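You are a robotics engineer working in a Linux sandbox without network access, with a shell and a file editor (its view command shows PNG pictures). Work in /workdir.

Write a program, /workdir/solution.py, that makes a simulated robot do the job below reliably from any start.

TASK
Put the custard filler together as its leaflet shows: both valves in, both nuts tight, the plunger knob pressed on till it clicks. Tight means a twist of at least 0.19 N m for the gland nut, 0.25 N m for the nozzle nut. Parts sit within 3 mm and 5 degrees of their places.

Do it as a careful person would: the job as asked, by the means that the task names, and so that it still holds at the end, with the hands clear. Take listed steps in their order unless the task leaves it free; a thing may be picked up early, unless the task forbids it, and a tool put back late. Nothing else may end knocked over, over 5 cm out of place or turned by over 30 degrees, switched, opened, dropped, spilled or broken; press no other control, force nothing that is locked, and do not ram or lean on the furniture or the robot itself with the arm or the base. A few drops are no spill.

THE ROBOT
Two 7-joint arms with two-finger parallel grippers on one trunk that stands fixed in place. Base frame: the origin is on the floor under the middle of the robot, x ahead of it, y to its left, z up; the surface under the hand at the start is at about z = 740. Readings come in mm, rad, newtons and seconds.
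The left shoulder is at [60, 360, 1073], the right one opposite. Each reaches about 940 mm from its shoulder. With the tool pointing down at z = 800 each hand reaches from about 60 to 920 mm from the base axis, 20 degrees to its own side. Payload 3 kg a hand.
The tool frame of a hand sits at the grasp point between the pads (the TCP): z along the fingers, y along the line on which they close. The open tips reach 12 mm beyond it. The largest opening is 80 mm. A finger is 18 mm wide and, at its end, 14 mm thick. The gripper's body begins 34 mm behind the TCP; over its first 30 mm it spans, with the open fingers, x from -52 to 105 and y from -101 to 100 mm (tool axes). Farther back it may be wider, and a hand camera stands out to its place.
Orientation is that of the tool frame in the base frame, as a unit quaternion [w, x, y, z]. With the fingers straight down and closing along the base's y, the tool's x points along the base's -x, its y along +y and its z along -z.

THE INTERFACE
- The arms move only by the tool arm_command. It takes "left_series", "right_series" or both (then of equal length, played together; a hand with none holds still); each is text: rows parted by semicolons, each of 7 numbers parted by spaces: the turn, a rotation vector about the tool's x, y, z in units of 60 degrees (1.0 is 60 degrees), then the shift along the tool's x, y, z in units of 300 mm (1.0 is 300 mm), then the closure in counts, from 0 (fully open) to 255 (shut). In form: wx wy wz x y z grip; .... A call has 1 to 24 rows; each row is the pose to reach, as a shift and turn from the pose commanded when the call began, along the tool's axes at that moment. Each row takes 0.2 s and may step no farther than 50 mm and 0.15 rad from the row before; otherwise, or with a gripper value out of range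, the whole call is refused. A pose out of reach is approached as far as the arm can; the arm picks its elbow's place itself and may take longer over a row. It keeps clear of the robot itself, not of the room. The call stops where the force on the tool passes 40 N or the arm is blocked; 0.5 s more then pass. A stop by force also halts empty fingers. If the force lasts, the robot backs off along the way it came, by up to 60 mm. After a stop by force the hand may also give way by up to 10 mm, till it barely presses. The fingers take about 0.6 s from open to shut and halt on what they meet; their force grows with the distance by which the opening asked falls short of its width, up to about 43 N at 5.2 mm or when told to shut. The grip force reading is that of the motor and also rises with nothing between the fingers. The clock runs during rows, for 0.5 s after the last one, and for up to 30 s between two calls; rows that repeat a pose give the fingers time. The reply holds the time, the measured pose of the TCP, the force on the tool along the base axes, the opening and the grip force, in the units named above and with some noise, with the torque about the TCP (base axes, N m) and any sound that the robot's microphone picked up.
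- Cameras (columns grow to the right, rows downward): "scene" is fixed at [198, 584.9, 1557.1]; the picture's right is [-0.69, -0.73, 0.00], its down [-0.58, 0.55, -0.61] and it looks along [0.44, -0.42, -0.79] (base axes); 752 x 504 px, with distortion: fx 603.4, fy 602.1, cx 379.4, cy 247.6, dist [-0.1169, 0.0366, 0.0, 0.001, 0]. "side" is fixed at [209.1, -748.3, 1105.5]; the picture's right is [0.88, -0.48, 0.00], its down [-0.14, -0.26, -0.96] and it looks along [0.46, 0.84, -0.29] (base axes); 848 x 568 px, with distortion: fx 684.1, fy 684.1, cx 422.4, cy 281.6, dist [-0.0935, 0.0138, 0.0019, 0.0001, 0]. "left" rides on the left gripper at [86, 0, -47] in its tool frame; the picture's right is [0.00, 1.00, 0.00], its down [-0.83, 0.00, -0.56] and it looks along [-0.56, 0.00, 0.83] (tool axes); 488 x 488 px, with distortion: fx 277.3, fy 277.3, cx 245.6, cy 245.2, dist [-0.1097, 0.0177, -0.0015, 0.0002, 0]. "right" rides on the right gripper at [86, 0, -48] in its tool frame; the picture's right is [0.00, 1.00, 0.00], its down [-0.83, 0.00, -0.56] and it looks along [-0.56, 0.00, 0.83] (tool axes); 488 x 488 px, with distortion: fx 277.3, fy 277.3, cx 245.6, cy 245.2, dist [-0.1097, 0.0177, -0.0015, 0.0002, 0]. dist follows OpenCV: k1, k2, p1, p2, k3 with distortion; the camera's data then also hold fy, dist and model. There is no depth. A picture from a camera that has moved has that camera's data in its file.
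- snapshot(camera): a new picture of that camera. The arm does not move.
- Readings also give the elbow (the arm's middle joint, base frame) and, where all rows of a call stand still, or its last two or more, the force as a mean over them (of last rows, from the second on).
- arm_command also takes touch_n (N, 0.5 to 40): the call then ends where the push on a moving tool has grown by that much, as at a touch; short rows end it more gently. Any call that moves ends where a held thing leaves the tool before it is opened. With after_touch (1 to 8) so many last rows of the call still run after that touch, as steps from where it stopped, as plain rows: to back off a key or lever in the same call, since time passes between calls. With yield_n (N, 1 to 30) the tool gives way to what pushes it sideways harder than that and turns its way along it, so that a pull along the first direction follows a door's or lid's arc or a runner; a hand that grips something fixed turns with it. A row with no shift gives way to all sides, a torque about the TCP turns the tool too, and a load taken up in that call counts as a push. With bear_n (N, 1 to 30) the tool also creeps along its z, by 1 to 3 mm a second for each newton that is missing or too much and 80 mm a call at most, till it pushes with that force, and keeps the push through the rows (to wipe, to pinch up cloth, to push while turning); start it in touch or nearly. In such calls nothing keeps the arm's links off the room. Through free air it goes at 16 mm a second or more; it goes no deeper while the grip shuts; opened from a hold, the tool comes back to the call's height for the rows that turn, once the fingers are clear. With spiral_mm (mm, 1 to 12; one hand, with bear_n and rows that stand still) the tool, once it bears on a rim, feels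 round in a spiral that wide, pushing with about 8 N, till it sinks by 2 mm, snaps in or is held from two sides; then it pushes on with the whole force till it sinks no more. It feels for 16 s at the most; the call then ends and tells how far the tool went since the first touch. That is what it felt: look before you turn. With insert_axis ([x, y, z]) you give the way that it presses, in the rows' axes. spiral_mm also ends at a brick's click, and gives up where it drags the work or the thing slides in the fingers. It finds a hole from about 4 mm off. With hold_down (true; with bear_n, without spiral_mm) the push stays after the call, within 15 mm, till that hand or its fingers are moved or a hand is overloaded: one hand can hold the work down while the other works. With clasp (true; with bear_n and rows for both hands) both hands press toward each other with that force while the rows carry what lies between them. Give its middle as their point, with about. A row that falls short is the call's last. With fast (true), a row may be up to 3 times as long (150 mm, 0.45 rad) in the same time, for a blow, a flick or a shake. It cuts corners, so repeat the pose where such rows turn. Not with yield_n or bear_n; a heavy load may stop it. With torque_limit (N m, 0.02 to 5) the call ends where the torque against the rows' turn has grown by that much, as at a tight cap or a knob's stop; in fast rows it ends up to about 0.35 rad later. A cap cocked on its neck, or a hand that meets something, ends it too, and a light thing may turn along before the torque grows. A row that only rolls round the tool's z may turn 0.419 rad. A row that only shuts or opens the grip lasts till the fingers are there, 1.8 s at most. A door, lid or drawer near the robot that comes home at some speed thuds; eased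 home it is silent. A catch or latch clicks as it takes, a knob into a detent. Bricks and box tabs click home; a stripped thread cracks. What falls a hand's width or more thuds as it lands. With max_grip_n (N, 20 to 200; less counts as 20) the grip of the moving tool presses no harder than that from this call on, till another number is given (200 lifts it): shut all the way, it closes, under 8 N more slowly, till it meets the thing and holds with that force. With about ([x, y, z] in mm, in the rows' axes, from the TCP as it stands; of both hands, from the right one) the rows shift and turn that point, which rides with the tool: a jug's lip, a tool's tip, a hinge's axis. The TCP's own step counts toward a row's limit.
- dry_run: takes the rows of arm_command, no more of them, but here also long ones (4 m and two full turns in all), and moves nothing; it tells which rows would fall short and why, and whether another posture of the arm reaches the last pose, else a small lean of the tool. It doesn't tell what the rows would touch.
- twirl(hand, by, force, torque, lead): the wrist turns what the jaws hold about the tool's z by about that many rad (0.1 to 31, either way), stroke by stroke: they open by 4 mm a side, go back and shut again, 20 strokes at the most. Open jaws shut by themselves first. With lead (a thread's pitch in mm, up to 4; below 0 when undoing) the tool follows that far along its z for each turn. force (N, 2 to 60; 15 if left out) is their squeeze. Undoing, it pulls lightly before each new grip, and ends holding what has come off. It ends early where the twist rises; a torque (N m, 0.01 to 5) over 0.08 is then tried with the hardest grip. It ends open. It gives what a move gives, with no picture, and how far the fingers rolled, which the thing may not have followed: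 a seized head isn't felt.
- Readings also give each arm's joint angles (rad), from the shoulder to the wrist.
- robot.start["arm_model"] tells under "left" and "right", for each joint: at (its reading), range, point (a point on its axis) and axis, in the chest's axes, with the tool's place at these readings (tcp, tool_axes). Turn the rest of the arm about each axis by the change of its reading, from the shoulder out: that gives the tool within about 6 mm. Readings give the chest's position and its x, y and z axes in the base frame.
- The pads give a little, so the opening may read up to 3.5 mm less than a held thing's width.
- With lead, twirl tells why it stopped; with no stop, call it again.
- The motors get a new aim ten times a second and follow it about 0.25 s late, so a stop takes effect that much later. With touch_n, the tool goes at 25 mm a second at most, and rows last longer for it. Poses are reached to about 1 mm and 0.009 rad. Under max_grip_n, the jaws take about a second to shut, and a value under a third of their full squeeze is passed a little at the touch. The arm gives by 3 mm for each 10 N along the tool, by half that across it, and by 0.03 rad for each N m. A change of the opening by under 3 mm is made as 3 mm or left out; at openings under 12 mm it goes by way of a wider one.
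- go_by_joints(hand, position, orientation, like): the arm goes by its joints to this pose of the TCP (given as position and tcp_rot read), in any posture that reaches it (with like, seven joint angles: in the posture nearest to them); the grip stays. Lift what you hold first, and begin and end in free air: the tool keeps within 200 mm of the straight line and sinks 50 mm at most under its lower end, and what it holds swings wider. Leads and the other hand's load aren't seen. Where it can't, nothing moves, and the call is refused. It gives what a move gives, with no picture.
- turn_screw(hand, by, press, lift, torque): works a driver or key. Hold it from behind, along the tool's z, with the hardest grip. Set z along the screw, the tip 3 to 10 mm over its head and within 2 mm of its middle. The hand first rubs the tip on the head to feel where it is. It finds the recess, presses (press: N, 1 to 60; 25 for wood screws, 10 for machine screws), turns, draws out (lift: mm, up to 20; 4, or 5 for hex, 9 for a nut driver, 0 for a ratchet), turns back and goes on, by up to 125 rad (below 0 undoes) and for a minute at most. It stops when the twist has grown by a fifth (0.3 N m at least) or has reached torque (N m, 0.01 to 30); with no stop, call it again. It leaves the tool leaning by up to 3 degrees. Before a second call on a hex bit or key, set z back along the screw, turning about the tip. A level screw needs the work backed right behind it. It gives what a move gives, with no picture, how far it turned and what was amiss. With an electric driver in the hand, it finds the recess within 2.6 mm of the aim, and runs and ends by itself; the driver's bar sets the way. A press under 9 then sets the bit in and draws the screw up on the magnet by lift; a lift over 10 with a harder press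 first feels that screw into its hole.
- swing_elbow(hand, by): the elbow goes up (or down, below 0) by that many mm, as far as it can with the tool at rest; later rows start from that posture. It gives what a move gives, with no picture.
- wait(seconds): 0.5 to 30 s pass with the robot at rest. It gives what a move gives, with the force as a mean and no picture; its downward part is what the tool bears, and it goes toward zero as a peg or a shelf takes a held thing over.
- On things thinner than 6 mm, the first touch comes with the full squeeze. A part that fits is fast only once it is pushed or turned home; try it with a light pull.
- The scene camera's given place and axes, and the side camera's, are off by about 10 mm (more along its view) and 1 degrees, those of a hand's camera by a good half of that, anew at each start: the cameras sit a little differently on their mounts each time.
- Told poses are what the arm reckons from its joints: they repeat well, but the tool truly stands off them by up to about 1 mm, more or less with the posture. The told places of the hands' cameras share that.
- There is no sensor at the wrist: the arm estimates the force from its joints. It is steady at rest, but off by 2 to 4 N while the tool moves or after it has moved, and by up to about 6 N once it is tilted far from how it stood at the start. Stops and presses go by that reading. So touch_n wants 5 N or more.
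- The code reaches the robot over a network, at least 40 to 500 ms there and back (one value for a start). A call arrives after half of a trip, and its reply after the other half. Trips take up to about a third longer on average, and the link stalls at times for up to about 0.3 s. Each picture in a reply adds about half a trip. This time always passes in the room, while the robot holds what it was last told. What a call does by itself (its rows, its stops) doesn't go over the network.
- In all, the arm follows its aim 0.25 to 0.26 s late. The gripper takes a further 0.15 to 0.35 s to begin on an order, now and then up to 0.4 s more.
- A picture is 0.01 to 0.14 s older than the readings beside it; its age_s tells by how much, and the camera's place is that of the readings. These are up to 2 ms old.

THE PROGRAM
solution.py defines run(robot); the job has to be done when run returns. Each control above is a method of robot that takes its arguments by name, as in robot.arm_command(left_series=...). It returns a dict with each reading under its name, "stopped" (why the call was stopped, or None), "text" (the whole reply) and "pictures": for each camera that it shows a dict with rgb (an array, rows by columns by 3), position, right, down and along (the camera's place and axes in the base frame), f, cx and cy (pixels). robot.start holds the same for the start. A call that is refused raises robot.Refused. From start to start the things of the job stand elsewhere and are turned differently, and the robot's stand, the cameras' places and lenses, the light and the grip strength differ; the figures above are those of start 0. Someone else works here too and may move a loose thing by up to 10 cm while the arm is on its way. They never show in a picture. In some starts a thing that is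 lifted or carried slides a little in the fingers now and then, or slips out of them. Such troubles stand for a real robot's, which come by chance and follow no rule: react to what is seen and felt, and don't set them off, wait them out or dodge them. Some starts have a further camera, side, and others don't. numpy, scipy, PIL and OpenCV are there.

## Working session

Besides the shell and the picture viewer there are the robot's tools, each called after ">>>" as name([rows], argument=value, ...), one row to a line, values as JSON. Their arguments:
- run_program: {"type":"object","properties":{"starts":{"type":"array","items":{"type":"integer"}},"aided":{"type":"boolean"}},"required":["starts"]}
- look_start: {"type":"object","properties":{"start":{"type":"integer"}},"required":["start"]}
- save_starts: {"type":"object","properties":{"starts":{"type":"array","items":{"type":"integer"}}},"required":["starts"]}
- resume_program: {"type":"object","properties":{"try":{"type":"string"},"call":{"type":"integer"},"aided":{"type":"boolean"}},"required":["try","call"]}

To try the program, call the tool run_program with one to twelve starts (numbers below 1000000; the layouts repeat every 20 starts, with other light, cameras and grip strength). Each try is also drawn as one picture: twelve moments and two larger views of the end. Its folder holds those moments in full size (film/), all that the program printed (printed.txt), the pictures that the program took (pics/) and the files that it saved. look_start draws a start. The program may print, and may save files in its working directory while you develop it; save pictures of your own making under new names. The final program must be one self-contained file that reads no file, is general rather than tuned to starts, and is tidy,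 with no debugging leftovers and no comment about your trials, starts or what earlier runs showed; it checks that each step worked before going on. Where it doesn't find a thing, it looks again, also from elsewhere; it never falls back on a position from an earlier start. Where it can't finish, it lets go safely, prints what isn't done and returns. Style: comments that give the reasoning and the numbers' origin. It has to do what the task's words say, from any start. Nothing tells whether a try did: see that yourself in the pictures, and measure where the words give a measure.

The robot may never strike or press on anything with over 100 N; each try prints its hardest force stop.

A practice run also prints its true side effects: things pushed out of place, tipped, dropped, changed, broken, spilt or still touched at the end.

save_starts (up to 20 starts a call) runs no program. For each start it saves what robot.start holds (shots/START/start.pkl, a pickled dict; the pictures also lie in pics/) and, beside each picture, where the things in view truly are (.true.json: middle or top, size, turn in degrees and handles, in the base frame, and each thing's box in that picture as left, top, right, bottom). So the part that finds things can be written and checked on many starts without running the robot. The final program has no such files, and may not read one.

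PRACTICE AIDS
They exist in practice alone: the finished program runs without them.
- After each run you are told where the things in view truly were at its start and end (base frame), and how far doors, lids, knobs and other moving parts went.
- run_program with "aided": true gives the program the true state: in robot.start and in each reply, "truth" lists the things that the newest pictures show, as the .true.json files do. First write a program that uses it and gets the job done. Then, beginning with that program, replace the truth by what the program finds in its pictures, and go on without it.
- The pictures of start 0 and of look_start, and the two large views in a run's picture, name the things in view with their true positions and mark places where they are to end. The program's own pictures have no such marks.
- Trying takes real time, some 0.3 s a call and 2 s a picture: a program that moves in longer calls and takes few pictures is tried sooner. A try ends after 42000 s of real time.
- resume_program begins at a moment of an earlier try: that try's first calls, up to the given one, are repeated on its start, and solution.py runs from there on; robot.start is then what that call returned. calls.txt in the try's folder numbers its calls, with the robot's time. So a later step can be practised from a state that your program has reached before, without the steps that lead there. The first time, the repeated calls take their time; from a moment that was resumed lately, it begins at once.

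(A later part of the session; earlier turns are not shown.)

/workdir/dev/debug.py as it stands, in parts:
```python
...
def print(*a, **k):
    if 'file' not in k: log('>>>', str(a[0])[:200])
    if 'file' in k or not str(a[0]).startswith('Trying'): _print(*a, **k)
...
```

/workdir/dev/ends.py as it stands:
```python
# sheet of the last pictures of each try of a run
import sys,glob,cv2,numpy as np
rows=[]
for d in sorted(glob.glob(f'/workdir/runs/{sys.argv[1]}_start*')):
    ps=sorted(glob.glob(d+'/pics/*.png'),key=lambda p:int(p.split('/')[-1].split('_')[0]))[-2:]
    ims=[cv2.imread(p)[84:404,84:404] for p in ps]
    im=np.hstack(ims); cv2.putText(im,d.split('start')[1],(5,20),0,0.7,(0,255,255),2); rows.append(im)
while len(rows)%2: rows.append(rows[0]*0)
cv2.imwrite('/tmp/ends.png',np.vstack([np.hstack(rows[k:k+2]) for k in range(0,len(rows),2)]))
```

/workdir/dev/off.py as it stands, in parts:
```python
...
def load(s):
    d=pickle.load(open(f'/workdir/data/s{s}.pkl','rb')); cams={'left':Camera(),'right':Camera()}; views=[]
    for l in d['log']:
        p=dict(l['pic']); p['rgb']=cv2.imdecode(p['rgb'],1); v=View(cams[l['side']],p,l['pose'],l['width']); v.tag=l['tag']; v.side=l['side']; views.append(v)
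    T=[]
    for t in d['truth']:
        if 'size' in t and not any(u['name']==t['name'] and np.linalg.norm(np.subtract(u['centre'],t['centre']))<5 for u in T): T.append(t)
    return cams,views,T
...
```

View /tmp/e1.png

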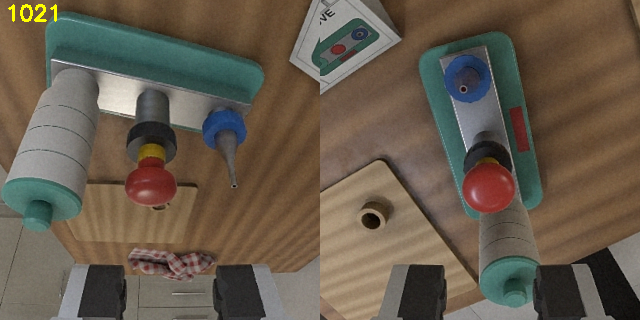

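>>> run_program(starts=[1126,1147,1168,1189,1210,1231])

```text
start 1126: the program ran to its end; ended at 1549 s after 914 calls; force stops 1, the hardest at 40 N; side effects: none; picture: runs/047_start1126/film.png
truly, at the start (base frame, mm): filler pump base middle [672.0, 106.0, 796.0], turned 7.0 degrees; poppet valve middle [616.0, 229.0, 757.0], turned -9.0 degrees; poppet valve middle [537.0, -169.0, 767.0], turned -88.0 degrees; pump plunger middle [576.0, 306.0, 800.0], turned -75.0 degrees; dose collar middle [684.0, -121.0, 757.0], turned 78.0 degrees; filling nozzle middle [601.0, -169.0, 789.0], turned 60.0 degrees; custard hopper middle [643.0, 466.0, 816.0], turned -141.0 degrees; hopper lid middle [506.0, 492.0, 764.0], turned -127.0 degrees; gland nut middle [462.0, 242.0, 755.0], turned -26.0 degrees; plunger knob middle [656.0, -289.0, 766.0], turned -155.0 degrees; nozzle nut middle [580.0, -253.0, 758.0], turned 13.0 degrees; hopper board middle [581.0, 392.0, 755.0], turned -86.0 degrees; nozzle board middle [599.0, -237.0, 747.0], turned -88.0 degrees
truly, at the end (base frame, mm): filler pump base middle [671.0, 111.0, 796.0], turned 9.0 degrees; poppet valve middle [752.0, 124.0, 805.0], turned 5.0 degrees; poppet valve middle [590.0, 98.0, 805.0], turned -66.0 degrees; pump plunger middle [671.0, 111.0, 838.0], turned -90.0 degrees; dose collar middle [671.0, 111.0, 866.0], turned 81.0 degrees; filling nozzle middle [752.0, 125.0, 843.0], turned 82.0 degrees; custard hopper middle [590.0, 97.0, 856.0], turned -169.0 degrees; hopper lid middle [591.0, 97.0, 929.0], turned -173.0 degrees; gland nut middle [671.0, 111.0, 850.0], turned -47.0 degrees; plunger knob middle [671.0, 111.0, 890.0], turned -111.0 degrees; nozzle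 nut middle [752.0, 124.0, 809.0], turned -64.0 degrees; hopper board middle [581.0, 392.0, 755.0], turned -86.0 degrees; checked napkin middle [725.0, -544.0, 758.0], its own corners [[762.0, -511.0, 741.0], [821.0, -602.0, 741.0], [737.0, -641.0, 741.0], [595.0, -435.0, 741.0]], 28% lying open
The custard filler is put together.

start 1147: the program ran to its end; ended at 1448 s after 864 calls; force stops 0; side effects: none; picture: runs/047_start1147/film.png
truly, at the start (base frame, mm): filler pump base middle [614.0, -96.0, 796.0], turned 76.0 degrees; poppet valve middle [808.0, 313.0, 767.0], turned -177.0 degrees; poppet valve middle [618.0, -391.0, 767.0], turned -84.0 degrees; pump plunger middle [475.0, 54.0, 790.0], turned 164.0 degrees; dose collar middle [573.0, -280.0, 753.0], turned -79.0 degrees; filling nozzle middle [725.0, -360.0, 789.0], turned -90.0 degrees; custard hopper middle [715.0, 214.0, 816.0], turned -72.0 degrees; hopper lid middle [560.0, 177.0, 764.0], turned 36.0 degrees; gland nut middle [786.0, -18.0, 748.0], turned -175.0 degrees; plunger knob middle [730.0, -460.0, 766.0], turned -90.0 degrees; nozzle nut middle [662.0, -497.0, 758.0], turned 75.0 degrees; nozzle board middle [655.0, -430.0, 747.0], turned -90.0 degrees
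truly, at the end (base frame, mm): filler pump base middle [612.0, -96.0, 796.0], turned 77.0 degrees; poppet valve middle [631.0, -16.0, 805.0], turned 140.0 degrees; poppet valve middle [593.0, -176.0, 805.0], turned -67.0 degrees; pump plunger middle [612.0, -95.0, 838.0], turned 147.0 degrees; dose collar middle [612.0, -96.0, 866.0], turned -140.0 degrees; filling nozzle middle [631.0, -16.0, 843.0], turned -60.0 degrees; custard hopper middle [593.0, -176.0, 856.0], turned -122.0 degrees; hopper lid middle [594.0, -175.0, 929.0], turned 14.0 degrees; gland nut middle [612.0, -96.0, 850.0], turned -153.0 degrees; plunger knob middle [612.0, -95.0, 890.0], turned -49.0 degrees; nozzle nut middle [631.0, -16.0, 809.0], turned -116.0 degrees; nozzle board middle [655.0, -430.0, 747.0], turned -90.0 degrees
Trying again: the valve does not sit in its place.
The custard filler is put together.

start 1168: the program ran to its end; ended at 1504 s after 879 calls; force stops 1, the hardest at 40 N; side effects: none; picture: runs/047_start1168/film.png
truly, at the start (base frame, mm): filler pump base middle [684.0, -23.0, 796.0], turned 148.0 degrees; poppet valve middle [483.0, 10.0, 757.0], turned -35.0 degrees; poppet valve middle [606.0, -263.0, 767.0], turned -83.0 degrees; pump plunger middle [587.0, 460.0, 790.0], turned 104.0 degrees; dose collar middle [569.0, -325.0, 757.0], turned 38.0 degrees; filling nozzle middle [710.0, -283.0, 789.0], turned 176.0 degrees; custard hopper middle [704.0, 339.0, 816.0], turned 87.0 degrees; hopper lid middle [625.0, 142.0, 764.0], turned 98.0 degrees; gland nut middle [544.0, 212.0, 758.0], turned -79.0 degrees; plunger knob middle [638.0, -350.0, 766.0], turned -178.0 degrees; nozzle nut middle [674.0, -411.0, 758.0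], turned -83.0 degrees; hopper board middle [655.0, 277.0, 755.0], turned -86.0 degrees; nozzle board middle [674.0, -326.0, 747.0], turned -83.0 degrees
truly, at the end (base frame, mm): filler pump base middle [683.0, -23.0, 796.0], turned 148.0 degrees; poppet valve middle [614.0, 20.0, 805.0], turned -43.0 degrees; poppet valve middle [753.0, -66.0, 805.0], turned -80.0 degrees; pump plunger middle [684.0, -23.0, 838.0], turned 70.0 degrees; dose collar middle [684.0, -23.0, 866.0], turned 63.0 degrees; filling nozzle middle [614.0, 21.0, 843.0], turned -162.0 degrees; custard hopper middle [753.0, -67.0, 856.0], turned 50.0 degrees; hopper lid middle [754.0, -67.0, 929.0], turned 54.0 degrees; gland nut middle [683.0, -23.0, 850.0], turned -85.0 degrees; plunger knob middle [684.0, -23.0, 890.0], turned -149.0 degrees; nozzle nut middle [614.0, 20.0, 809.0], turned 70.0 degrees; nozzle board middle [674.0, -326.0, 747.0], turned -83.0 degrees; checked napkin middle [775.0, -644.0, 758.0], its own corners [[812.0, -611.0, 741.0], [871.0, -702.0, 741.0], [787.0, -741.0, 741.0], [645.0, -535.0, 741.0]], 28% lying open
Trying again: the valve does not sit in its place.
Trying again: the lid slipped out of the fingers.
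The custard filler is put together.

start 1189: the program ran to its end; ended at 3083 s after 1834 calls; force stops 0; side effects: none; picture: runs/047_start1189/film.png
truly, at the start (base frame, mm): filler pump base middle [763.0, 87.0, 796.0], turned -16.0 degrees; poppet valve middle [820.0, 243.0, 757.0], turned -41.0 degrees; poppet valve middle [659.0, -191.0, 767.0], turned 90.0 degrees; pump plunger middle [755.0, 179.0, 761.0], turned 5.0 degrees; dose collar middle [606.0, -214.0, 757.0], turned 9.0 degrees; filling nozzle middle [769.0, -173.0, 789.0], turned -95.0 degrees; custard hopper middle [736.0, 455.0, 816.0], turned -69.0 degrees; hopper lid middle [590.0, 474.0, 764.0], turned -132.0 degrees; gland nut middle [558.0, 98.0, 748.0], turned -155.0 degrees; plunger knob middle [742.0, -239.0, 766.0], turned -20.0 degrees; nozzle nut middle [662.0, -292.0, 758.0], turned -171.0 degrees; hopper board middle [691.0, 379.0, 755.0], turned -78.0 degrees; nozzle board middle [692.0, -237.0, 747.0], turned -95.0 degrees
truly, at the end (base frame, mm): filler pump base middle [763.0, 88.0, 796.0], turned -16.0 degrees; poppet valve middle [685.0, 110.0, 805.0], turned -52.0 degrees; poppet valve middle [842.0, 65.0, 805.0], turned 80.0 degrees; pump plunger middle [763.0, 87.0, 838.0], turned 120.0 degrees; dose collar middle [763.0, 87.0, 866.0], turned 32.0 degrees; filling nozzle middle [842.0, 65.0, 843.0], turned -42.0 degrees; custard hopper middle [685.0, 110.0, 856.0], turned -109.0 degrees; hopper lid middle [684.0, 109.0, 929.0], turned -164.0 degrees; gland nut middle [763.0, 88.0, 850.0], turned -144.0 degrees; plunger knob middle [763.0, 87.0, 890.0], turned -157.0 degrees; nozzle nut middle [842.0, 65.0, 809.0], turned 33.0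 degrees; hopper board middle [691.0, 379.0, 755.0], turned -78.0 degrees
Trying again: the nozzle slipped out of the fingers.
Trying again: the plunger is not held as planned.
Trying again: the plunger does not go in.
Trying again: the plunger does not go in.
Trying again: the plunger is not held as planned.
Trying again: the knob slipped out of the fingers.
The custard filler is put together.

start 1210: the program ran to its end; ended at 2317 s after 1561 calls; force stops 1, the hardest at 40 N; side effects: none; picture: runs/047_start1210/film.png
truly, at the start (base frame, mm): filler pump base middle [756.0, 61.0, 796.0], turned 11.0 degrees; poppet valve middle [545.0, 279.0, 757.0], turned 81.0 degrees; poppet valve middle [692.0, -182.0, 767.0], turned -95.0 degrees; pump plunger middle [818.0, 187.0, 790.0], turned 84.0 degrees; dose collar middle [832.0, -95.0, 757.0], turned 22.0 degrees; filling nozzle middle [775.0, -160.0, 789.0], turned -90.0 degrees; custard hopper middle [722.0, 467.0, 816.0], turned 155.0 degrees; hopper lid middle [663.0, 252.0, 764.0], turned 167.0 degrees; gland nut middle [865.0, 313.0, 754.0], turned -110.0 degrees; plunger knob middle [691.0, -255.0, 766.0], turned -89.0 degrees; nozzle nut middle [695.0, -315.0, 758.0], turned -90.0 degrees; hopper board middle [705.0, 390.0, 755.0], turned -90.0 degrees; nozzle board middle [705.0, -230.0, 747.0], turned -90.0 degrees
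truly, at the end (base frame, mm): filler pump base middle [752.0, 63.0, 796.0], turned 13.0 degrees; poppet valve middle [833.0, 82.0, 805.0], turned 134.0 degrees; poppet valve middle [672.0, 45.0, 805.0], turned -73.0 degrees; pump plunger middle [753.0, 64.0, 838.0], turned 100.0 degrees; dose collar middle [753.0, 63.0, 866.0], turned 27.0 degrees; filling nozzle middle [832.0, 81.0, 843.0], turned -33.0 degrees; custard hopper middle [673.0, 45.0, 856.0], turned 111.0 degrees; hopper lid middle [672.0, 44.0, 929.0], turned 154.0 degrees; gland nut middle [752.0, 63.0, 850.0], turned -121.0 degrees; plunger knob middle [753.0, 64.0, 890.0], turned -75.0 degrees; nozzle nut middle [832.0, 82.0, 809.0], turned -178.0 degrees; hopper board middle [705.0, 390.0, 755.0], turned -90.0 degrees
Trying again: the valve does not sit in its place.
Trying again: the plunger slipped out of the fingers.
Trying again: the knob slipped out of the fingers.
The custard filler is put together.

start 1231: the program ran to its end; ended at 1628 s after 883 calls; force stops 0; side effects: none; picture: runs/047_start1231/film.png
truly, at the start (base frame, mm): filler pump base middle [640.0, -125.0, 796.0], turned -83.0 degrees; poppet valve middle [536.0, 43.0, 750.0], turned 154.0 degrees; poppet valve middle [626.0, -388.0, 767.0], turned 1.0 degrees; pump plunger middle [730.0, 312.0, 800.0], turned 68.0 degrees; dose collar middle [481.0, -435.0, 747.0], turned 25.0 degrees; filling nozzle middle [725.0, -360.0, 789.0], turned -90.0 degrees; custard hopper middle [682.0, 189.0, 816.0], turned -117.0 degrees; hopper lid middle [636.0, 100.0, 764.0], turned -39.0 degrees; gland nut middle [478.0, 167.0, 754.0], turned 138.0 degrees; plunger knob middle [729.0, -433.0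, 766.0], turned 29.0 degrees; nozzle nut middle [643.0, -478.0, 758.0], turned 141.0 degrees; hopper board middle [640.0, 219.0, 755.0], turned -94.0 degrees; nozzle board middle [655.0, -430.0, 747.0], turned -90.0 degrees
truly, at the end (base frame, mm): filler pump base middle [640.0, -125.0, 796.0], turned -83.0 degrees; poppet valve middle [630.0, -44.0, 805.0], turned -130.0 degrees; poppet valve middle [651.0, -206.0, 805.0], turned 19.0 degrees; pump plunger middle [640.0, -125.0, 838.0], turned -3.0 degrees; dose collar middle [640.0, -125.0, 866.0], turned 49.0 degrees; filling nozzle middle [651.0, -207.0, 843.0], turned -72.0 degrees; custard hopper middle [630.0, -44.0, 856.0], turned -138.0 degrees; hopper lid middle [630.0, -44.0, 929.0], turned -53.0 degrees; gland nut middle [640.0, -125.0, 850.0], turned 173.0 degrees; plunger knob middle [640.0, -125.0, 890.0], turned 86.0 degrees; nozzle nut middle [651.0, -207.0, 809.0], turned 138.0 degrees; nozzle board middle [655.0, -430.0, 747.0], turned -90.0 degrees
Trying again: the collar is not where it was.
The custard filler is put together.
```

```bash
cd /workdir && python dev/ends.py 047
```

```text
(no output)
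```

View /tmp/ends.png

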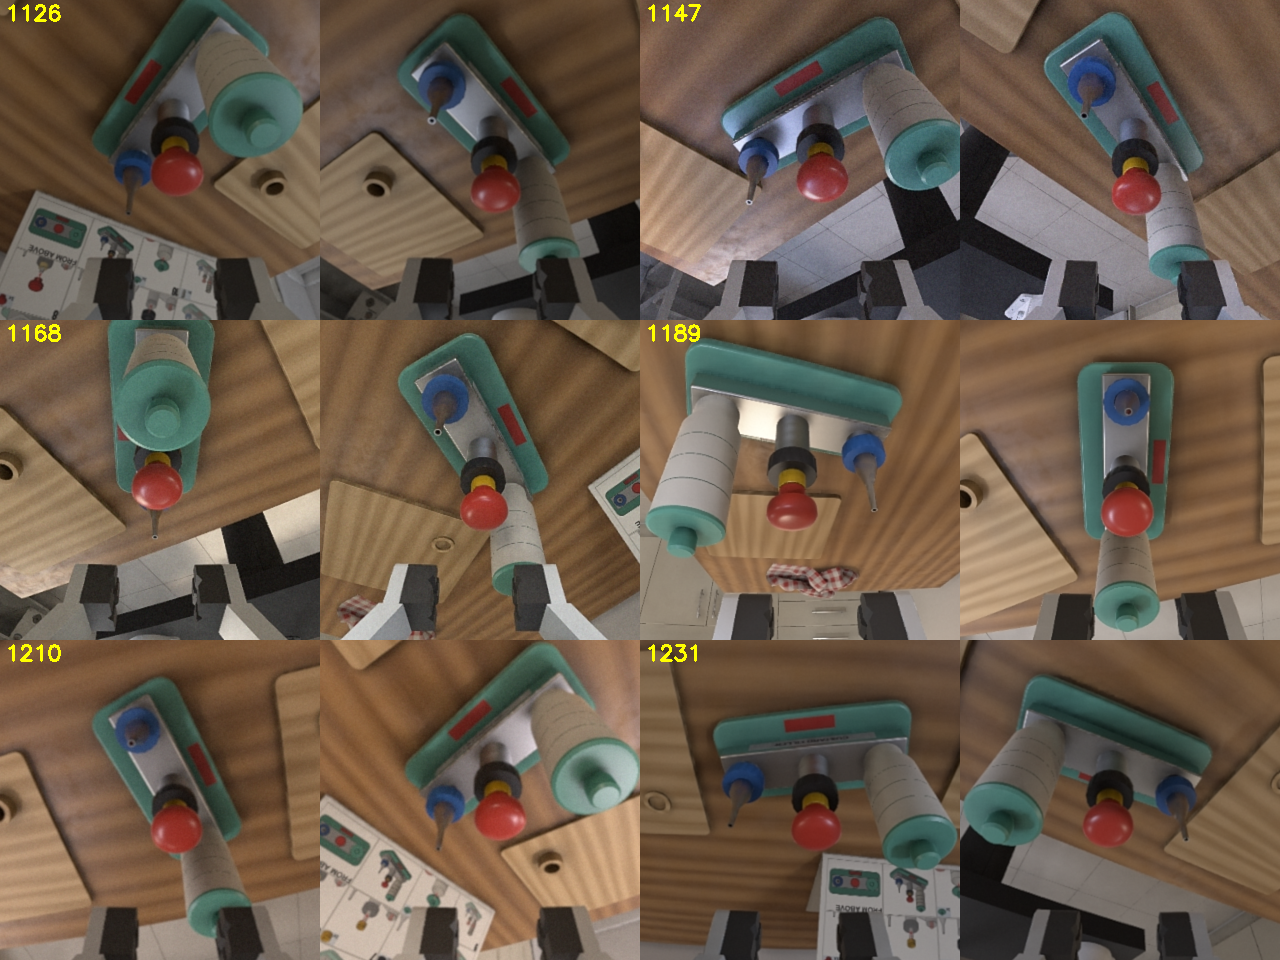

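>>> run_program(starts=[1252,1273,1294,1315])

```text
start 1252: the program ran to its end; ended at 3713 s after 2013 calls; force stops 0; side effects: filler plunger on the floor; picture: runs/048_start1252/film.png
truly, at the start (base frame, mm): filler pump base middle [793.0, -19.0, 796.0], turned -96.0 degrees; poppet valve middle [884.0, 181.0, 767.0], turned 97.0 degrees; poppet valve middle [695.0, -260.0, 767.0], turned -90.0 degrees; pump plunger middle [627.0, 489.0, 749.0], turned 4.0 degrees; dose collar middle [577.0, -177.0, 747.0], turned -90.0 degrees; filling nozzle middle [697.0, -303.0, 789.0], turned -89.0 degrees; custard hopper middle [732.0, 310.0, 816.0], turned 69.0 degrees; hopper lid middle [601.0, 133.0, 762.0], turned -1.0 degrees; gland nut middle [589.0, 270.0, 758.0], turned -113.0 degrees; plunger knob middle [821.0, -340.0, 766.0], turned -100.0 degrees; nozzle nut middle [724.0, -418.0, 758.0], turned 57.0 degrees; hopper board middle [724.0, 288.0, 755.0], turned -79.0 degrees; nozzle board middle [755.0, -330.0, 747.0], turned -90.0 degrees
truly, at the end (base frame, mm): filler pump base middle [793.0, -19.0, 796.0], turned -96.0 degrees; poppet valve middle [801.0, 62.0, 805.0], turned 73.0 degrees; poppet valve middle [785.0, -100.0, 805.0], turned -143.0 degrees; pump plunger middle [615.0, 52.0, 10.0], turned -29.0 degrees; dose collar middle [577.0, -177.0, 747.0], turned -90.0 degrees; filling nozzle middle [785.0, -101.0, 843.0], turned -86.0 degrees; custard hopper middle [732.0, 310.0, 816.0], turned 69.0 degrees; hopper lid middle [601.0, 133.0, 762.0], turned -1.0 degrees; gland nut middle [589.0, 270.0, 758.0], turned -113.0 degrees; plunger knob middle [821.0, -340.0, 766.0], turned -100.0 degrees; nozzle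 nut middle [785.0, -101.0, 809.0], turned -111.0 degrees
Trying again: the valve does not sit in its place.
Trying again: the plunger slipped out of the fingers.
Trying again: the plunger is nowhere to be seen.
Trying again: the plunger is nowhere to be seen.
Trying again: the plunger is nowhere to be seen.
Trying again: the plunger does not sit in its place.
Trying again: the plunger is nowhere to be seen.
Trying again: the plunger is nowhere to be seen.
Trying again: the plunger is nowhere to be seen.
Trying again: the plunger is nowhere to be seen.
Trying again: the plunger is nowhere to be seen.
Trying again: the plunger does not sit in its place.
Trying again: the plunger is nowhere to be seen.
Giving up: the plunger is nowhere to be seen.
Not done: plunger, gland nut, collar, knob, hopper, lid.

start 1273: the program ran to its end; ended at 1617 s after 911 calls; force stops 0; side effects: none; picture: runs/048_start1273/film.png
truly, at the start (base frame, mm): filler pump base middle [714.0, 52.0, 796.0], turned -94.0 degrees; poppet valve middle [480.0, 341.0, 757.0], turned 145.0 degrees; poppet valve middle [655.0, -215.0, 767.0], turned 127.0 degrees; pump plunger middle [517.0, 29.0, 790.0], turned 177.0 degrees; dose collar middle [818.0, -142.0, 747.0], turned 171.0 degrees; filling nozzle middle [630.0, -268.0, 789.0], turned -3.0 degrees; custard hopper middle [718.0, 367.0, 816.0], turned -19.0 degrees; hopper lid middle [576.0, 477.0, 764.0], turned -13.0 degrees; gland nut middle [503.0, 154.0, 748.0], turned 134.0 degrees; plunger knob middle [730.0, -310.0, 766.0], turned -90.0 degrees; nozzle nut middle [645.0, -365.0, 758.0], turned -90.0 degrees; nozzle board middle [655.0, -280.0, 747.0], turned -90.0 degrees; hopper board middle [672.0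, 359.0, 755.0], turned -84.0 degrees
truly, at the end (base frame, mm): filler pump base middle [714.0, 52.0, 796.0], turned -94.0 degrees; poppet valve middle [721.0, 133.0, 805.0], turned 122.0 degrees; poppet valve middle [708.0, -30.0, 805.0], turned 129.0 degrees; pump plunger middle [714.0, 52.0, 838.0], turned -178.0 degrees; dose collar middle [714.0, 52.0, 866.0], turned -165.0 degrees; filling nozzle middle [708.0, -30.0, 843.0], turned 12.0 degrees; custard hopper middle [720.0, 133.0, 856.0], turned -74.0 degrees; hopper lid middle [721.0, 133.0, 929.0], turned -44.0 degrees; gland nut middle [714.0, 52.0, 850.0], turned 121.0 degrees; plunger knob middle [714.0, 52.0, 890.0], turned -75.0 degrees; nozzle nut middle [708.0, -30.0, 809.0], turned -165.0 degrees; hopper board middle [672.0, 359.0, 755.0], turned -84.0 degrees; checked napkin middle [775.0, -594.0, 758.0], its own corners [[812.0, -561.0, 741.0], [871.0, -652.0, 741.0], [787.0, -691.0, 741.0], [645.0, -485.0, 741.0]], 28% lying open
Trying again: the collar is not held as planned.
Trying again: the knob is not where it was.
The custard filler is put together.

start 1294: the program ran to its end; ended at 1869 s after 1002 calls; force stops 0; side effects: none; picture: runs/048_start1294/film.png
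truly, at the start (base frame, mm): filler pump base middle [749.0, 80.0, 796.0], turned 96.0 degrees; poppet valve middle [913.0, 539.0, 750.0], turned 68.0 degrees; poppet valve middle [717.0, -204.0, 767.0], turned 78.0 degrees; pump plunger middle [587.0, 206.0, 790.0], turned -129.0 degrees; dose collar middle [647.0, -27.0, 747.0], turned -143.0 degrees; filling nozzle middle [825.0, -160.0, 789.0], turned -90.0 degrees; custard hopper middle [737.0, 458.0, 816.0], turned -32.0 degrees; hopper lid middle [781.0, 589.0, 763.0], turned -23.0 degrees; gland nut middle [830.0, 410.0, 758.0], turned -131.0 degrees; plunger knob middle [830.0, -260.0, 766.0], turned -90.0 degrees; nozzle nut middle [745.0, -315.0, 758.0], turned -90.0 degrees; nozzle board middle [755.0, -230.0, 747.0], turned -90.0 degrees; hopper board middle [735.0, 438.0, 755.0], turned -86.0 degrees
truly, at the end (base frame, mm): filler pump base middle [746.0, 82.0, 796.0], turned 98.0 degrees; poppet valve middle [735.0, 163.0, 805.0], turned 73.0 degrees; poppet valve middle [757.0, 0.0, 805.0], turned 88.0 degrees; pump plunger middle [746.0, 82.0, 838.0], turned -130.0 degrees; dose collar middle [746.0, 81.0, 866.0], turned 108.0 degrees; filling nozzle middle [734.0, 163.0, 843.0], turned -44.0 degrees; custard hopper middle [757.0, 0.0, 856.0], turned -83.0 degrees; hopper lid middle [758.0, 0.0, 929.0], turned -132.0 degrees; gland nut middle [746.0, 82.0, 850.0], turned -176.0 degrees; plunger knob middle [746.0, 82.0, 890.0], turned -61.0 degrees; nozzle nut middle [735.0, 163.0, 809.0], turned 153.0 degrees; hopper board middle [735.0, 438.0, 755.0], turned -86.0 degrees
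Trying again: the knob is not where it was.
Trying again: the lid is not held as planned.
The custard filler is put together.

start 1315: the program ran to its end; ended at 1620 s after 956 calls; force stops 0; side effects: none; picture: runs/048_start1315/film.png
truly, at the start (base frame, mm): filler pump base middle [660.0, 25.0, 796.0], turned -18.0 degrees; poppet valve middle [750.0, 150.0, 767.0], turned 175.0 degrees; poppet valve middle [688.0, -316.0, 767.0], turned -9.0 degrees; pump plunger middle [751.0, -126.0, 790.0], turned -88.0 degrees; dose collar middle [701.0, -169.0, 752.0], turned -2.0 degrees; filling nozzle middle [725.0, -260.0, 789.0], turned -90.0 degrees; custard hopper middle [699.0, 307.0, 816.0], turned -93.0 degrees; hopper lid middle [670.0, 412.0, 764.0], turned -40.0 degrees; gland nut middle [483.0, 325.0, 755.0], turned -63.0 degrees; plunger knob middle [693.0, -398.0, 766.0], turned -123.0 degrees; nozzle nut middle [635.0, -324.0, 758.0], turned 90.0 degrees; nozzle board middle [655.0, -330.0, 747.0], turned -90.0 degrees; hopper board middle [633.0, 281.0, 755.0], turned -93.0 degrees; filler leaflet middle [958.0, 221.0, 873.0], turned -101.0 degrees
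truly, at the end (base frame, mm): filler pump base middle [661.0, 25.0, 796.0], turned -18.0 degrees; poppet valve middle [583.0, 50.0, 805.0], turned 164.0 degrees; poppet valve middle [739.0, -1.0, 805.0], turned 6.0 degrees; pump plunger middle [661.0, 25.0, 838.0], turned -88.0 degrees; dose collar middle [661.0, 25.0, 866.0], turned 127.0 degrees; filling nozzle middle [738.0, -1.0, 843.0], turned -81.0 degrees; custard hopper middle [582.0, 50.0, 856.0], turned -128.0 degrees; hopper lid middle [583.0, 50.0, 929.0], turned -82.0 degrees; gland nut middle [661.0, 25.0, 850.0], turned -93.0 degrees; plunger knob middle [661.0, 25.0, 890.0], turned -87.0 degrees; nozzle nut middle [739.0, -1.0, 809.0], turned 43.0 degrees; nozzle board middle [655.0, -330.0, 747.0], turned -90.0 degrees; hopper board middle [633.0, 281.0, 755.0], turned -93.0 degrees; checked napkin middle [775.0, -644.0, 758.0], its own corners [[812.0, -611.0, 741.0], [871.0, -702.0, 741.0], [787.0, -741.0, 741.0], [645.0, -535.0, 741.0]], 28% lying open
Trying again: the nozzle nut slipped out of the fingers.
Trying again: the gland nut is not held as planned.
The custard filler is put together.
```

View /workdir/runs/048_start1252/film.png

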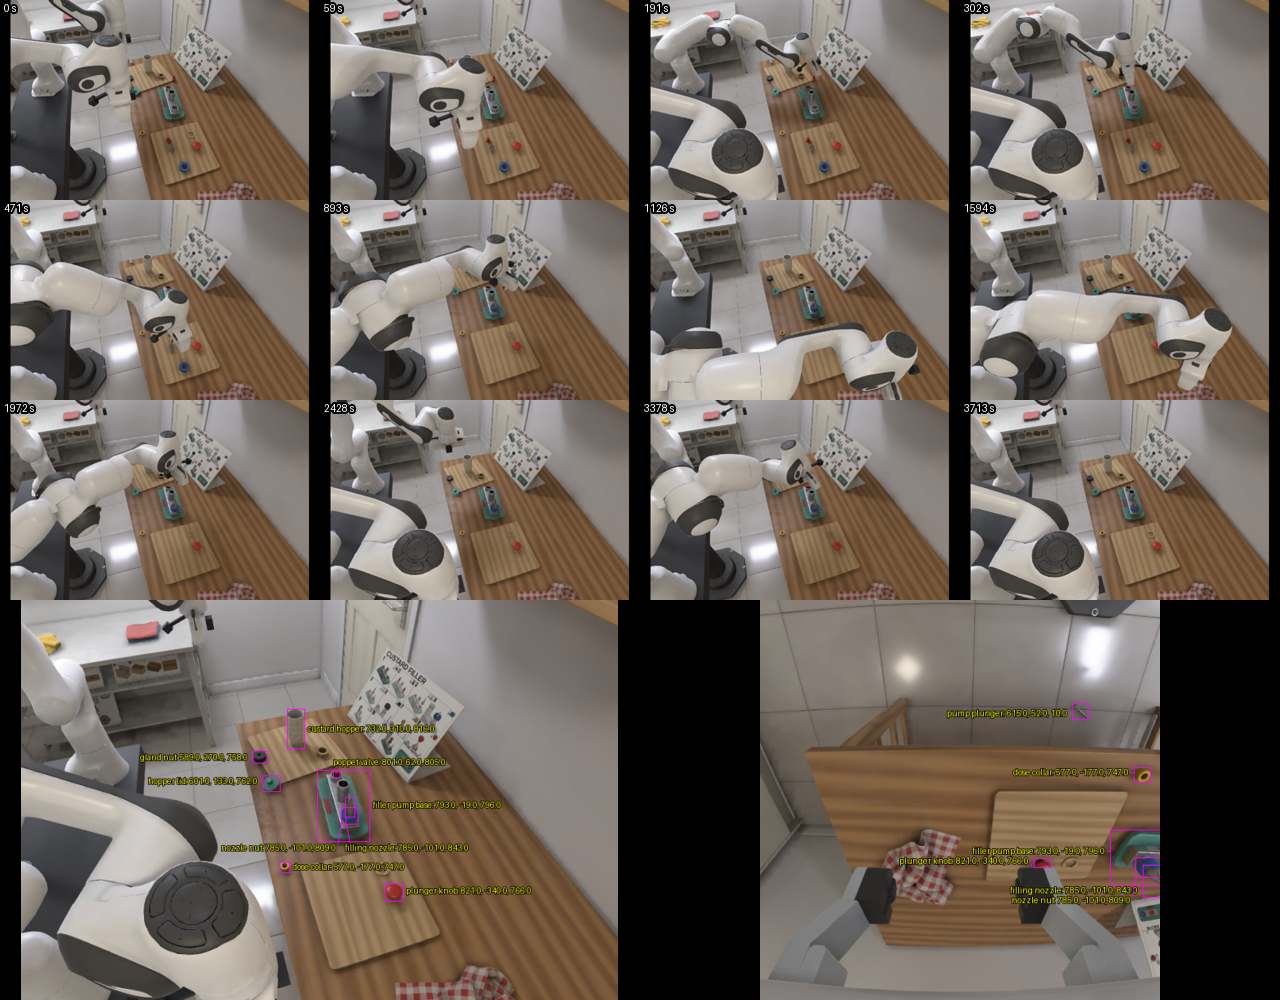

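```bash
cd /workdir; ls runs/048_start1252/pics | grep png | sort -n | tr '\n' ' ' | cut -c1-1500; echo; grep -n snapshot runs/048_start1252/calls.txt | sed -n 50,70p; cat runs/048_start1252/pics/$(ls runs/048_start1252/pics | grep json | sort -n | sed -n 55p)
```

```text
000_left.png 000_right.png 000_scene.png 000_side.png 010_left.png 013_left.png 017_left.png 020_left.png 026_left.png 031_left.png 043_right.png 046_right.png 050_right.png 053_right.png 059_right.png 064_right.png 070_right.png 079_right.png 088_right.png 100_left.png 108_left.png 114_left.png 120_left.png 126_left.png 129_left.png 134_left.png 138_left.png 149_left.png 151_left.png 182_left.png 207_left.png 210_left.png 215_left.png 218_left.png 240_left.png 243_left.png 251_left.png 262_right.png 267_right.png 277_right.png 279_right.png 296_right.png 317_right.png 320_right.png 325_right.png 331_right.png 335_right.png 345_right.png 347_right.png 361_right.png 364_right.png 369_right.png 376_right.png 379_right.png 391_right.png 394_right.png 411_right.png 472_right.png 535_right.png 591_right.png 594_right.png 600_right.png 610_left.png 614_left.png 626_left.png 632_left.png 637_left.png 644_left.png 647_left.png 650_left.png 653_left.png 658_left.png 664_left.png 674_right.png 677_right.png 680_right.png 683_right.png 688_right.png 693_right.png 698_right.png 705_right.png 713_right.png 718_right.png 723_right.png 728_right.png 741_left.png 744_left.png 749_left.png 754_left.png 757_left.png 760_left.png 765_left.png 771_left.png 776_left.png 785_right.png 788_right.png 791_right.png 794_right.png 799_right.png 804_right.png 809_right.png 814_right.png 821_right.png 829_right.png 834_right.png 839_right.png 846_right.png 856_left.png 859_left.png 862_left.png 869_left.

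341:341 532.6 s snapshot
353:353 549.8 s snapshot
355:355 552.7 s snapshot
371:371 587.2 s snapshot
429:429 687.4 s snapshot
490:490 792.7 s snapshot
544:544 883.6 s snapshot
547:547 887.8 s snapshot
552:552 893.4 s snapshot
562:562 910.9 s snapshot
566:566 924.2 s snapshot
578:578 938.7 s snapshot
583:583 945.4 s snapshot
588:588 950.4 s snapshot
595:595 978.8 s snapshot
598:598 981.8 s snapshot
601:601 984.7 s snapshot
604:604 987.0 s snapshot
609:609 991.9 s snapshot
614:614 995.5 s snapshot
624:624 1007.2 s snapshot
{"position": [787.0, -67.0, 1036.4], "right": [0.9979, -0.0647, -0.0039], "down": [-0.0648, -0.9933, -0.0953], "along": [0.0022, 0.0954, -0.9955], "f": 277.3, "cx": 245.6, "cy": 245.2, "fy": 277.3, "dist": [-0.1097, 0.0177, -0.0015, 0.0002, 0], "model": "radial", "age_s": 0.027}
```

```bash
cd /workdir && sed -n 552,590p runs/048_start1252/calls.txt; python - <<'EOF'
import cv2,numpy as np,json
d='/workdir/runs/048_start1252/pics/'
ns=['610_left','614_left','626_left','632_left','637_left','644_left']
for n in ns: print(n,json.load(open(d+n+'.json'))['position'],json.load(open(d+n+'.json'))['along'])
ims=[cv2.imread(d+n+'.png') for n in ns]
cv2.imwrite('/tmp/s.png',np.vstack([np.hstack(ims[:3]),np.hstack(ims[3:])]))
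EOF
cat src/50_scene.py src/55_plan.py
```

```text
552 893.4 s snapshot
553 895.8 s dry_run
554 897.6 s arm_command
555 897.7 s dry_run
556 902.9 s arm_command
557 903.0 s dry_run
558 905.4 s arm_command
559 905.6 s dry_run
560 909.2 s arm_command
561 910.8 s arm_command
562 910.9 s snapshot
563 916.3 s arm_command
564 921.5 s arm_command
565 924.1 s arm_command
566 924.2 s snapshot
567 926.1 s arm_command
568 927.2 s arm_command
569 928.2 s arm_command
570 929.6 s arm_command
571 931.9 s arm_command
572 932.1 s dry_run
573 934.1 s arm_command
574 934.3 s dry_run
575 936.1 s arm_command
576 936.2 s dry_run
577 938.6 s arm_command
578 938.7 s snapshot
579 938.9 s dry_run
580 944.1 s arm_command
581 944.2 s dry_run
582 945.3 s arm_command
583 945.4 s snapshot
584 945.6 s dry_run
585 949.0 s arm_command
586 949.1 s dry_run
587 950.3 s arm_command
588 950.4 s snapshot
589 969.1 s dry_run
590 970.7 s arm_command
610_left [604.9, 624.0, 1081.5] [0.1291, -0.8098, -0.5723]
614_left [605.1, 623.9, 806.1] [0.1294, -0.8099, -0.5722]
626_left [723.6, 657.8, 1014.3] [-0.3057, -0.5259, -0.7938]
632_left [488.8, 352.8, 1014.4] [0.4336, 0.4295, -0.7921]
637_left [678.2, 401.3, 1010.4] [-0.1937, 0.3213, -0.9269]
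644_left [559.3, 499.1, 1099.6] [0.0056, -0.159, -0.9873]


# ---------------------------------------------------------------- the table and what is on it

BODY_MARGIN = 1.0  # the gripper's body is known less exactly than its fingertips
LEAST_GAP = 1.5
FAR_GAP = 30.0  # gaps are not measured beyond this
MOVED_BY = 100.0  # how far someone may shift a thing unseen
CLOTH_HEIGHT = 55.0  # of a crumpled napkin; taken for anything unknown that covers the table


def box_gaps(frames, boxes, points):
    """For each tool pose, the least distance between the tool's boxes and some points."""
    frames, boxes = frames.astype(np.float32), boxes.astype(np.float32)
    local = (points.astype(np.float32) - frames[:, None, :3, 3]) @ frames[:, :3, :3]
    low, high = boxes[:, 0].min(0) - FAR_GAP, boxes[:, 1].max(0) + FAR_GAP
    which, index = np.nonzero((local[..., 2] < high[2]) & (local[..., 0] > low[0]) & (np.abs(local[..., 1]) < high[1]))
    near, gaps = local[which, index].T.copy(), np.full(len(frames), FAR_GAP ** 2, np.float32)
    squares = [sum(np.maximum(np.maximum(a - p, p - b), 0) ** 2 for p, a, b in zip(near, *bounds)) for bounds in boxes]
    np.minimum.at(gaps, which, np.min(squares, axis=0))
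    return np.sqrt(gaps)


class Scene:
    def __init__(self, views, cameras):
        self.base = find_base(views, cameras=cameras)
        self.leaflet = find_leaflet(views, [self.base])
        self.furniture = [self.leaflet, *find_boards(views, [self.base, self.leaflet])]
        self.top, self.covered = find_table(views)
        self.parts, self.mounted = [], []
        x, y, z = np.moveaxis(within(self.leaflet.pose, PLAN + UP * TABLE), -1, 0)
        known = (np.abs(x) < 290) & (z < 30) | (np.abs(within(self.base.pose, PLAN)[..., :2]) < (170, 110)).all(2)
        # Narrow patches are only places that the hopper has hidden; the others' fringes are blurred.
        cloth = cv2.dilate(cv2.erode(self.covered & cv2.erode(self.top, disc(20)) & ~known, disc(48)), disc(32))
        self.cloth = PLAN[::2, ::2][cloth[::2, ::2] > 0] + UP * (TABLE + CLOTH_HEIGHT)
        in_reach = np.hypot(PLAN[..., 0] - 60, np.abs(PLAN[..., 1]) - 360) < 920  # of a shoulder
        self.area = cv2.dilate(self.top, disc(8)) * (1 - 0.65 * self.covered) * in_reach

    def things(self, *without):
        return [t for t in (self.base, *self.furniture, *self.parts) if t not in without and not t.lost]

    def ground(self, points, margin=0.0):
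        """The height of the table or board under each point."""
        boards = [(np.abs(within(t.pose, points)[..., :2]) < BOARD_HALF + margin).all(-1)
                  for t in self.furniture if t.shape is BOARD]
        return TABLE + BOARD.height * np.any(boards, axis=0)

    def obstacles(self, place, reach, *without):
        """Points on all that stands within reach of a place."""
        points = np.vstack([self.cloth] + [carry(t.pose, t.shape.cloud) for t in self.things(*without)])
        return points[np.linalg.norm(points[:, :2] - place[:2], axis=1) < reach]

    def gaps(self, frames, boxes, obstacles):
        """How far the hand stays from the obstacles and the table at each pose."""
        tips = corners(boxes) @ frames[:, :3, :3].swapaxes(1, 2)
        tips += frames[:, None, :3, 3]
        gaps = np.minimum((tips[..., 2] - self.ground(tips, 2)).min(1), FAR_GAP)
        near = gaps > 0
        if near.any():
            obstacles = obstacles[obstacles[:, 2] > tips[near, :, 2].min() - FAR_GAP]
            gaps[near] = np.minimum(gaps[near], box_gaps(frames[near], boxes, obstacles))
        return gaps

    def strain(self, arm, frames, *without):
        """The arm's strain at each pose; infinite also where the wrist or forearm would touch."""
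        joints, strain = arm.kinematics.solve(frames)
        for setback in arm.setbacks:
            change = inverse(setback) @ frames
            near = np.linalg.norm(frames[:, :2, 3] - setback[:2, 3], axis=1) < 30
            strain += near * ramp(np.linalg.norm(rotvec(change[:, :3, :3]), axis=1), 30 * DEG, 5 * DEG)
        centres, radii = arm.kinematics.balls(joints)
        tall = self.obstacles(frames[0, :3, 3], np.inf, *without)
        gaps = cKDTree(tall[tall[:, 2] > TABLE + 25][::3]).query(centres, distance_upper_bound=100)[0]
        gaps = np.minimum(gaps, centres[..., 2] - TABLE - BOARD.height) - radii
        return np.where(gaps.min(1) > 5, strain, np.inf)

    def passable(self, arm, path):
        """Whether a path clears everything, also if someone has shifted one of the tall things."""
        boxes = arm.boxes()
        tips = corners(boxes) @ path[:, :3, :3].swapaxes(1, 2) + path[:, None, :3, 3]
        for thing in self.things(arm.load, *self.furniture):
            near = np.linalg.norm(tips[..., :2] - thing.middle[:2], axis=2) < thing.shape.size + MOVED_BY
            if (near & (tips[..., 2] < carry(thing.pose, thing.shape.cloud)[:, 2].max() + 12)).any():
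                return False
        return self.gaps(path, boxes, self.obstacles(path[0, :3, 3], np.inf, arm.load)).min() > 20

    def find(self, shape, views, levels, area=1):
        """The best guess for a part that rests at one of some heights above the table."""
        others = self.things()
        part = search(shape, views, others, self.area * area, levels)
        # Shadows can pull a fit a few degrees askew; on level ground the true tilt is known.
        level = np.ptp(self.ground(carry(part.pose, shape.cloud))) == 0
        change = min(np.array([0, 180, *[LYING[shape]] * int(level)]) * DEG - part.tilt, key=abs)
        if not part.match or abs(change) > (11 if level else 4.5) * DEG:
            return part
        pivot, near = carry(part.pose, shape.thickest), best_views(views, part.middle, 6, others)
        frame = pose(pivot, turn(unit(np.cross(UP, part.axis)) * change)) @ pose(-pivot) @ part.pose
        settled = Thing(shape, frame, part.match)
        refine(settled, near, others, (3, 3, 1, 0.0001, 0.0001, 1), (4, 3, 2, 2))
        alike = likeness(settled, near, others)[0] > part.match - 0.03
        return settled if alike or abs(change) < 4.5 * DEG else part

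    def move(self, thing, frame):
        """Note a thing's new pose. What is mounted on the base goes with it."""
        for part in self.mounted if thing is self.base else ():
            part.pose = frame @ inverse(thing.pose) @ part.pose
        thing.pose = frame

    @contextlib.contextmanager
    def supposing(self, thing, frame):
        before, thing.pose = thing.pose, frame
        yield
        thing.pose = before

    def free_spots(self, near, count=5):
        """Places on bare, level wood with the most room round them, close to a given one."""
        taken = self.covered | (self.top == 0)
        points = np.vstack([carry(t.pose, t.shape.pieces[0].rings[:, :3] if t.shape is BOARD else t.shape.cloud)
                            for t in self.things()])
        cells = ((points[:, :2] - PLAN[0, 0, :2]) / CELL).round().astype(int)
        taken[tuple(cells[((cells >= 0) & (cells < taken.shape)).all(1)].T)] = 1
        room = cv2.distanceTransform(np.uint8(taken == 0), cv2.DIST_L2, 5) * CELL
        merit = np.minimum(room, 75) - np.linalg.norm((PLAN[..., :2] - near) * (0.15, 0.07), axis=2)
        places = [PLAN[cell] for cell in peaks(merit, 100, count) if room[cell] > 40]
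        return [place + UP * self.ground(place) for place in places]


# ---------------------------------------------------------------- grasps

# Where each part can be gripped: from and to what height, and the diameter there.
GRIPS = {VALVE: [(9, 33, 11.5), (2, 7.5, 24.7)], NOZZLE: [(52, 77, 8.2), (10.5, 25, 23.4)],
         NOZZLE_NUT: [(0.5, 16.5, 46.4)], PLUNGER: [(68, 99, 11.7), (20, 50, 11.7), (3, 18, 25.8)],
         GLAND_NUT: [(0.5, 16.5, 46.2)], COLLAR: [(0.5, 14.5, 24.6)], KNOB: [(18, 28, 43.1)],
         HOPPER: [(100, 131, 57.8)], LID: [(11.5, 27.5, 19.3), (6.5, 11.5, 58.9)]}
LEANS = np.r_[0, np.outer((10, 20, 30, 40, 50, 58, 66, 74, 90, 105, 120, 135, 150, 162), (-1, 1)).ravel(), 180] * DEG
PAD_MIDDLE, PAD_HALF = np.array([0, 0, 2.0]), np.array([9.0, 10.0])
PICK_PLAY, RELEASE_PLAY = (16.0, 9.0), 8.0  # how much wider than the part the fingers open

Grasp = collections.namedtuple("Grasp", "cost lean pose width")  # pose: of the tool in the part's frame
Plan = collections.namedtuple("Plan", "cost arm grasp frame opening")


def spins(step=15):
    return np.array([pose(axes=turn(UP * angle * DEG)) for angle in np.arange(0, 360, step)])


def grip_pose(height, lean, across=0.0):
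    """The tool in a part's frame, leaning against its axis, with the pads' middle at some height."""
    axes = tool_axes(0, lean)
    return pose((across, 0, height) - axes @ PAD_MIDDLE, axes)


@functools.cache
def grasps(shape, zone, lean, fine=1):
    """Ways to hold a part by one zone at one lean, with its axis between the pads; the best first."""
    low, high, width = zone
    ways = []
    heights = np.arange(high + 6, low - 4, -(high - low) / 7 / fine)
    for across, height in itertools.product(np.arange(-9, 9.1, 3 / fine), heights):
        frame = grip_pose(height, lean, across)
        # The hold is the length of the line of contact, which counts less near a pad's border.
        contact = within(frame, UP * np.arange(low, high, 0.5)[:, None]) - PAD_MIDDLE
        hold = 0.5 * ramp((PAD_HALF - np.abs(contact[:, ::2])).min(1), 0, 4).sum()
        if hold > 3:
            ways.append(Grasp(12 / min(hold, 13) + 0.01 * abs(across) + 1.5 * min(abs(lean), 1), lean, frame, width))
    gaps = box_gaps(np.array([way.pose for way in ways]), hand_boxes(width + 4, BODY_MARGIN), shape.cloud)
    return sorted((way for way, gap in zip(ways, gaps) if gap >= LEAST_GAP), key=lambda way: way.cost)


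def levelled(frame):
    """A part's pose, turned about its own axis so that its y is level."""
    across = unit(np.cross(UP, frame[:3, 2]) + (0, 1e-6, 0))
    return pose(frame[:3, 3], Rotation.from_matrix(
        np.column_stack([np.cross(across, frame[:3, 2]), across, frame[:3, 2]])).as_matrix())


def tightness(gaps):
    """The cost of passing close by something."""
    return np.where(gaps >= LEAST_GAP, 3 / np.maximum(gaps, LEAST_GAP) + ramp(gaps, 12, 0), np.inf)


class Site:
    """A pose at which a part is picked up or put down, with the costs of the hand's ways round it."""

    def __init__(self, scene, arm, part, frame, drops=(0,)):
        self.scene, self.arm, self.part, self.drops = scene, arm, part, np.array(drops)
        self.frames = levelled(frame) @ spins()
        self.obstacles = scene.obstacles(carry(frame, part.shape.middle), 230, part)
        self.everything = np.vstack([self.obstacles, carry(frame, part.shape.cloud)])

    def strains(self, tools):
        """Costs for each of some tool poses in the part's frame and each spin, there and 100 mm higher."""
        frames = (self.frames @ np.array(tools)[:, None]).reshape(-1, 4, 4)
        costs = np.full(len(frames), np.inf)
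        # The fingers have to point downward and close about level.
        usable = (frames[:, 2, 2] < -0.25) & (np.abs(frames[:, 2, 1]) < 0.5)
        if usable.any():
            low = frames[usable]
            strain = self.scene.strain(self.arm, np.vstack([low, shifted(low, UP * 100)]), self.part)
            costs[usable] = strain.reshape(2, -1).max(0) + 1 + low[:, 2, 2] + np.abs(low[:, 2, 1])
            costs[usable] += 0.05 * np.abs(wrap(tool_angles(low)[:, 0] - self.arm.kinematics.azimuth(low[:, :3, 3])))
        return costs.reshape(len(tools), -1)

    def open_above(self, frame, boxes):
        """Whether the hand can come straight down to a pose, or has to pass something that overhangs."""
        way = np.array([shifted(frame, UP * lift) for lift in (8, 16, 28, 44, 64)])
        return box_gaps(way, boxes, self.everything).min() > 0.5

    def best(self, tool, opening, strains):
        """The cost, tool pose and height of letting go for the best spin of one grasp."""
        usable = np.isfinite(strains)
        frames, boxes = self.frames[usable] @ tool, hand_boxes(opening, BODY_MARGIN)
        best = np.inf, None, None
        for drop in self.drops if usable.any() else ():
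            gaps = self.scene.gaps(shifted(frames, UP * drop), boxes, self.obstacles)
            costs = strains[usable] + tightness(gaps) + 0.4 * drop
            if costs.min() < best[0] and self.open_above(shifted(frames[costs.argmin()], UP * drop), boxes):
                best = costs.min(), frames[costs.argmin()], drop
            if gaps.max() > 4:
                break
        return best


def plan_transfer(scene, arms, part, target, drops=(0,)):
    """The best way for an arm to take a part from where it rests to a target pose, or None."""
    kinds = list(itertools.product(GRIPS[part.shape], LEANS))
    typical = [grip_pose((low + high) / 2, lean) for (low, high, _), lean in kinds]
    faces = [part.pose]
    if part.shape is COLLAR:  # it fits either way up
        faces.append(part.pose @ pose(UP * COLLAR.height, turn((math.pi, 0, 0))))
    options = []
    for arm, face in itertools.product(arms, faces):
        sites = Site(scene, arm, part, face), Site(scene, arm, part, target, drops)
        for kind, *strains in zip(kinds, *(site.strains(typical) for site in sites)):
            least = sum(strain.min() for strain in strains)
            if np.isfinite(least):
                options += [(way.cost + least, way, sites, strains) for way in grasps(part.shape, *kind)]
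    best = Plan(np.inf, None, None, None, None)
    for least, way, (source, goal), (picking, placing) in sorted(options, key=lambda option: option[0]):
        if least + 1 >= best.cost:
            break
        for penalty, play in enumerate(PICK_PLAY):
            cost, frame, _ = source.best(way.pose, way.width + play, picking)
            cost += way.cost + penalty
            if cost + placing.min() < best.cost:
                cost += goal.best(way.pose, way.width + RELEASE_PLAY, placing)[0]
                if cost < best.cost:
                    best = Plan(cost, source.arm, way, frame, way.width + play)
                break
    return best if best.arm else None


def plan_strokes(scene, arms, nut, seat):
    """The arm, the grasp, and the first angle and the span of the best stroke round a nut; or None.

    The nozzle's tip has to pass beside the palm, so the hand leans on its nut, and then the
    barrel leaves it as little as 10 degrees to turn in when it has to lean that way for reach.
    """
    step = 2
    frames = seat @ spins(step)
    obstacles = scene.obstacles(seat[:3, 3], 170, nut)
    core = scene.obstacles(seat[:3, 3], 20, nut)  # stands the same way to the hand at any angle
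    best = np.inf, None
    for lean in np.array([0, 10, -10, 20, -22, -26, -30, -36, -44]) * DEG:
        if 1.5 * abs(lean) + 3 > best[0]:
            break
        strains = [scene.strain(arm, frames @ grip_pose(12, lean), nut) for arm in arms]
        reached = np.isfinite(strains).any(0)
        for way in grasps(nut.shape, GRIPS[nut.shape][0], lean, 2) if reached.any() else ():
            boxes = hand_boxes(way.width + RELEASE_PLAY, BODY_MARGIN)
            if way.cost + 2 > best[0] or scene.gaps(frames[:1] @ way.pose, boxes, core)[0] < LEAST_GAP:
                continue
            gaps = np.zeros(len(frames))
            gaps[reached] = scene.gaps(frames[reached] @ way.pose, boxes, obstacles)
            for arm, strain in zip(arms, strains):
                costs = np.tile(strain + 0.5 * tightness(gaps), 2)
                for span in (8, 10, 12, 14, 18, 24, 32, 44, 60, 80, 104, 136):
                    worst = np.lib.stride_tricks.sliding_window_view(costs, span // step + 1).max(1)
                    cost = way.cost + worst.min() + 120 / span
                    if cost < best[0]:
                        best = cost, (arm, way, (worst.argmin() * step + span) * DEG, span * DEG)
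    return best[1]
```

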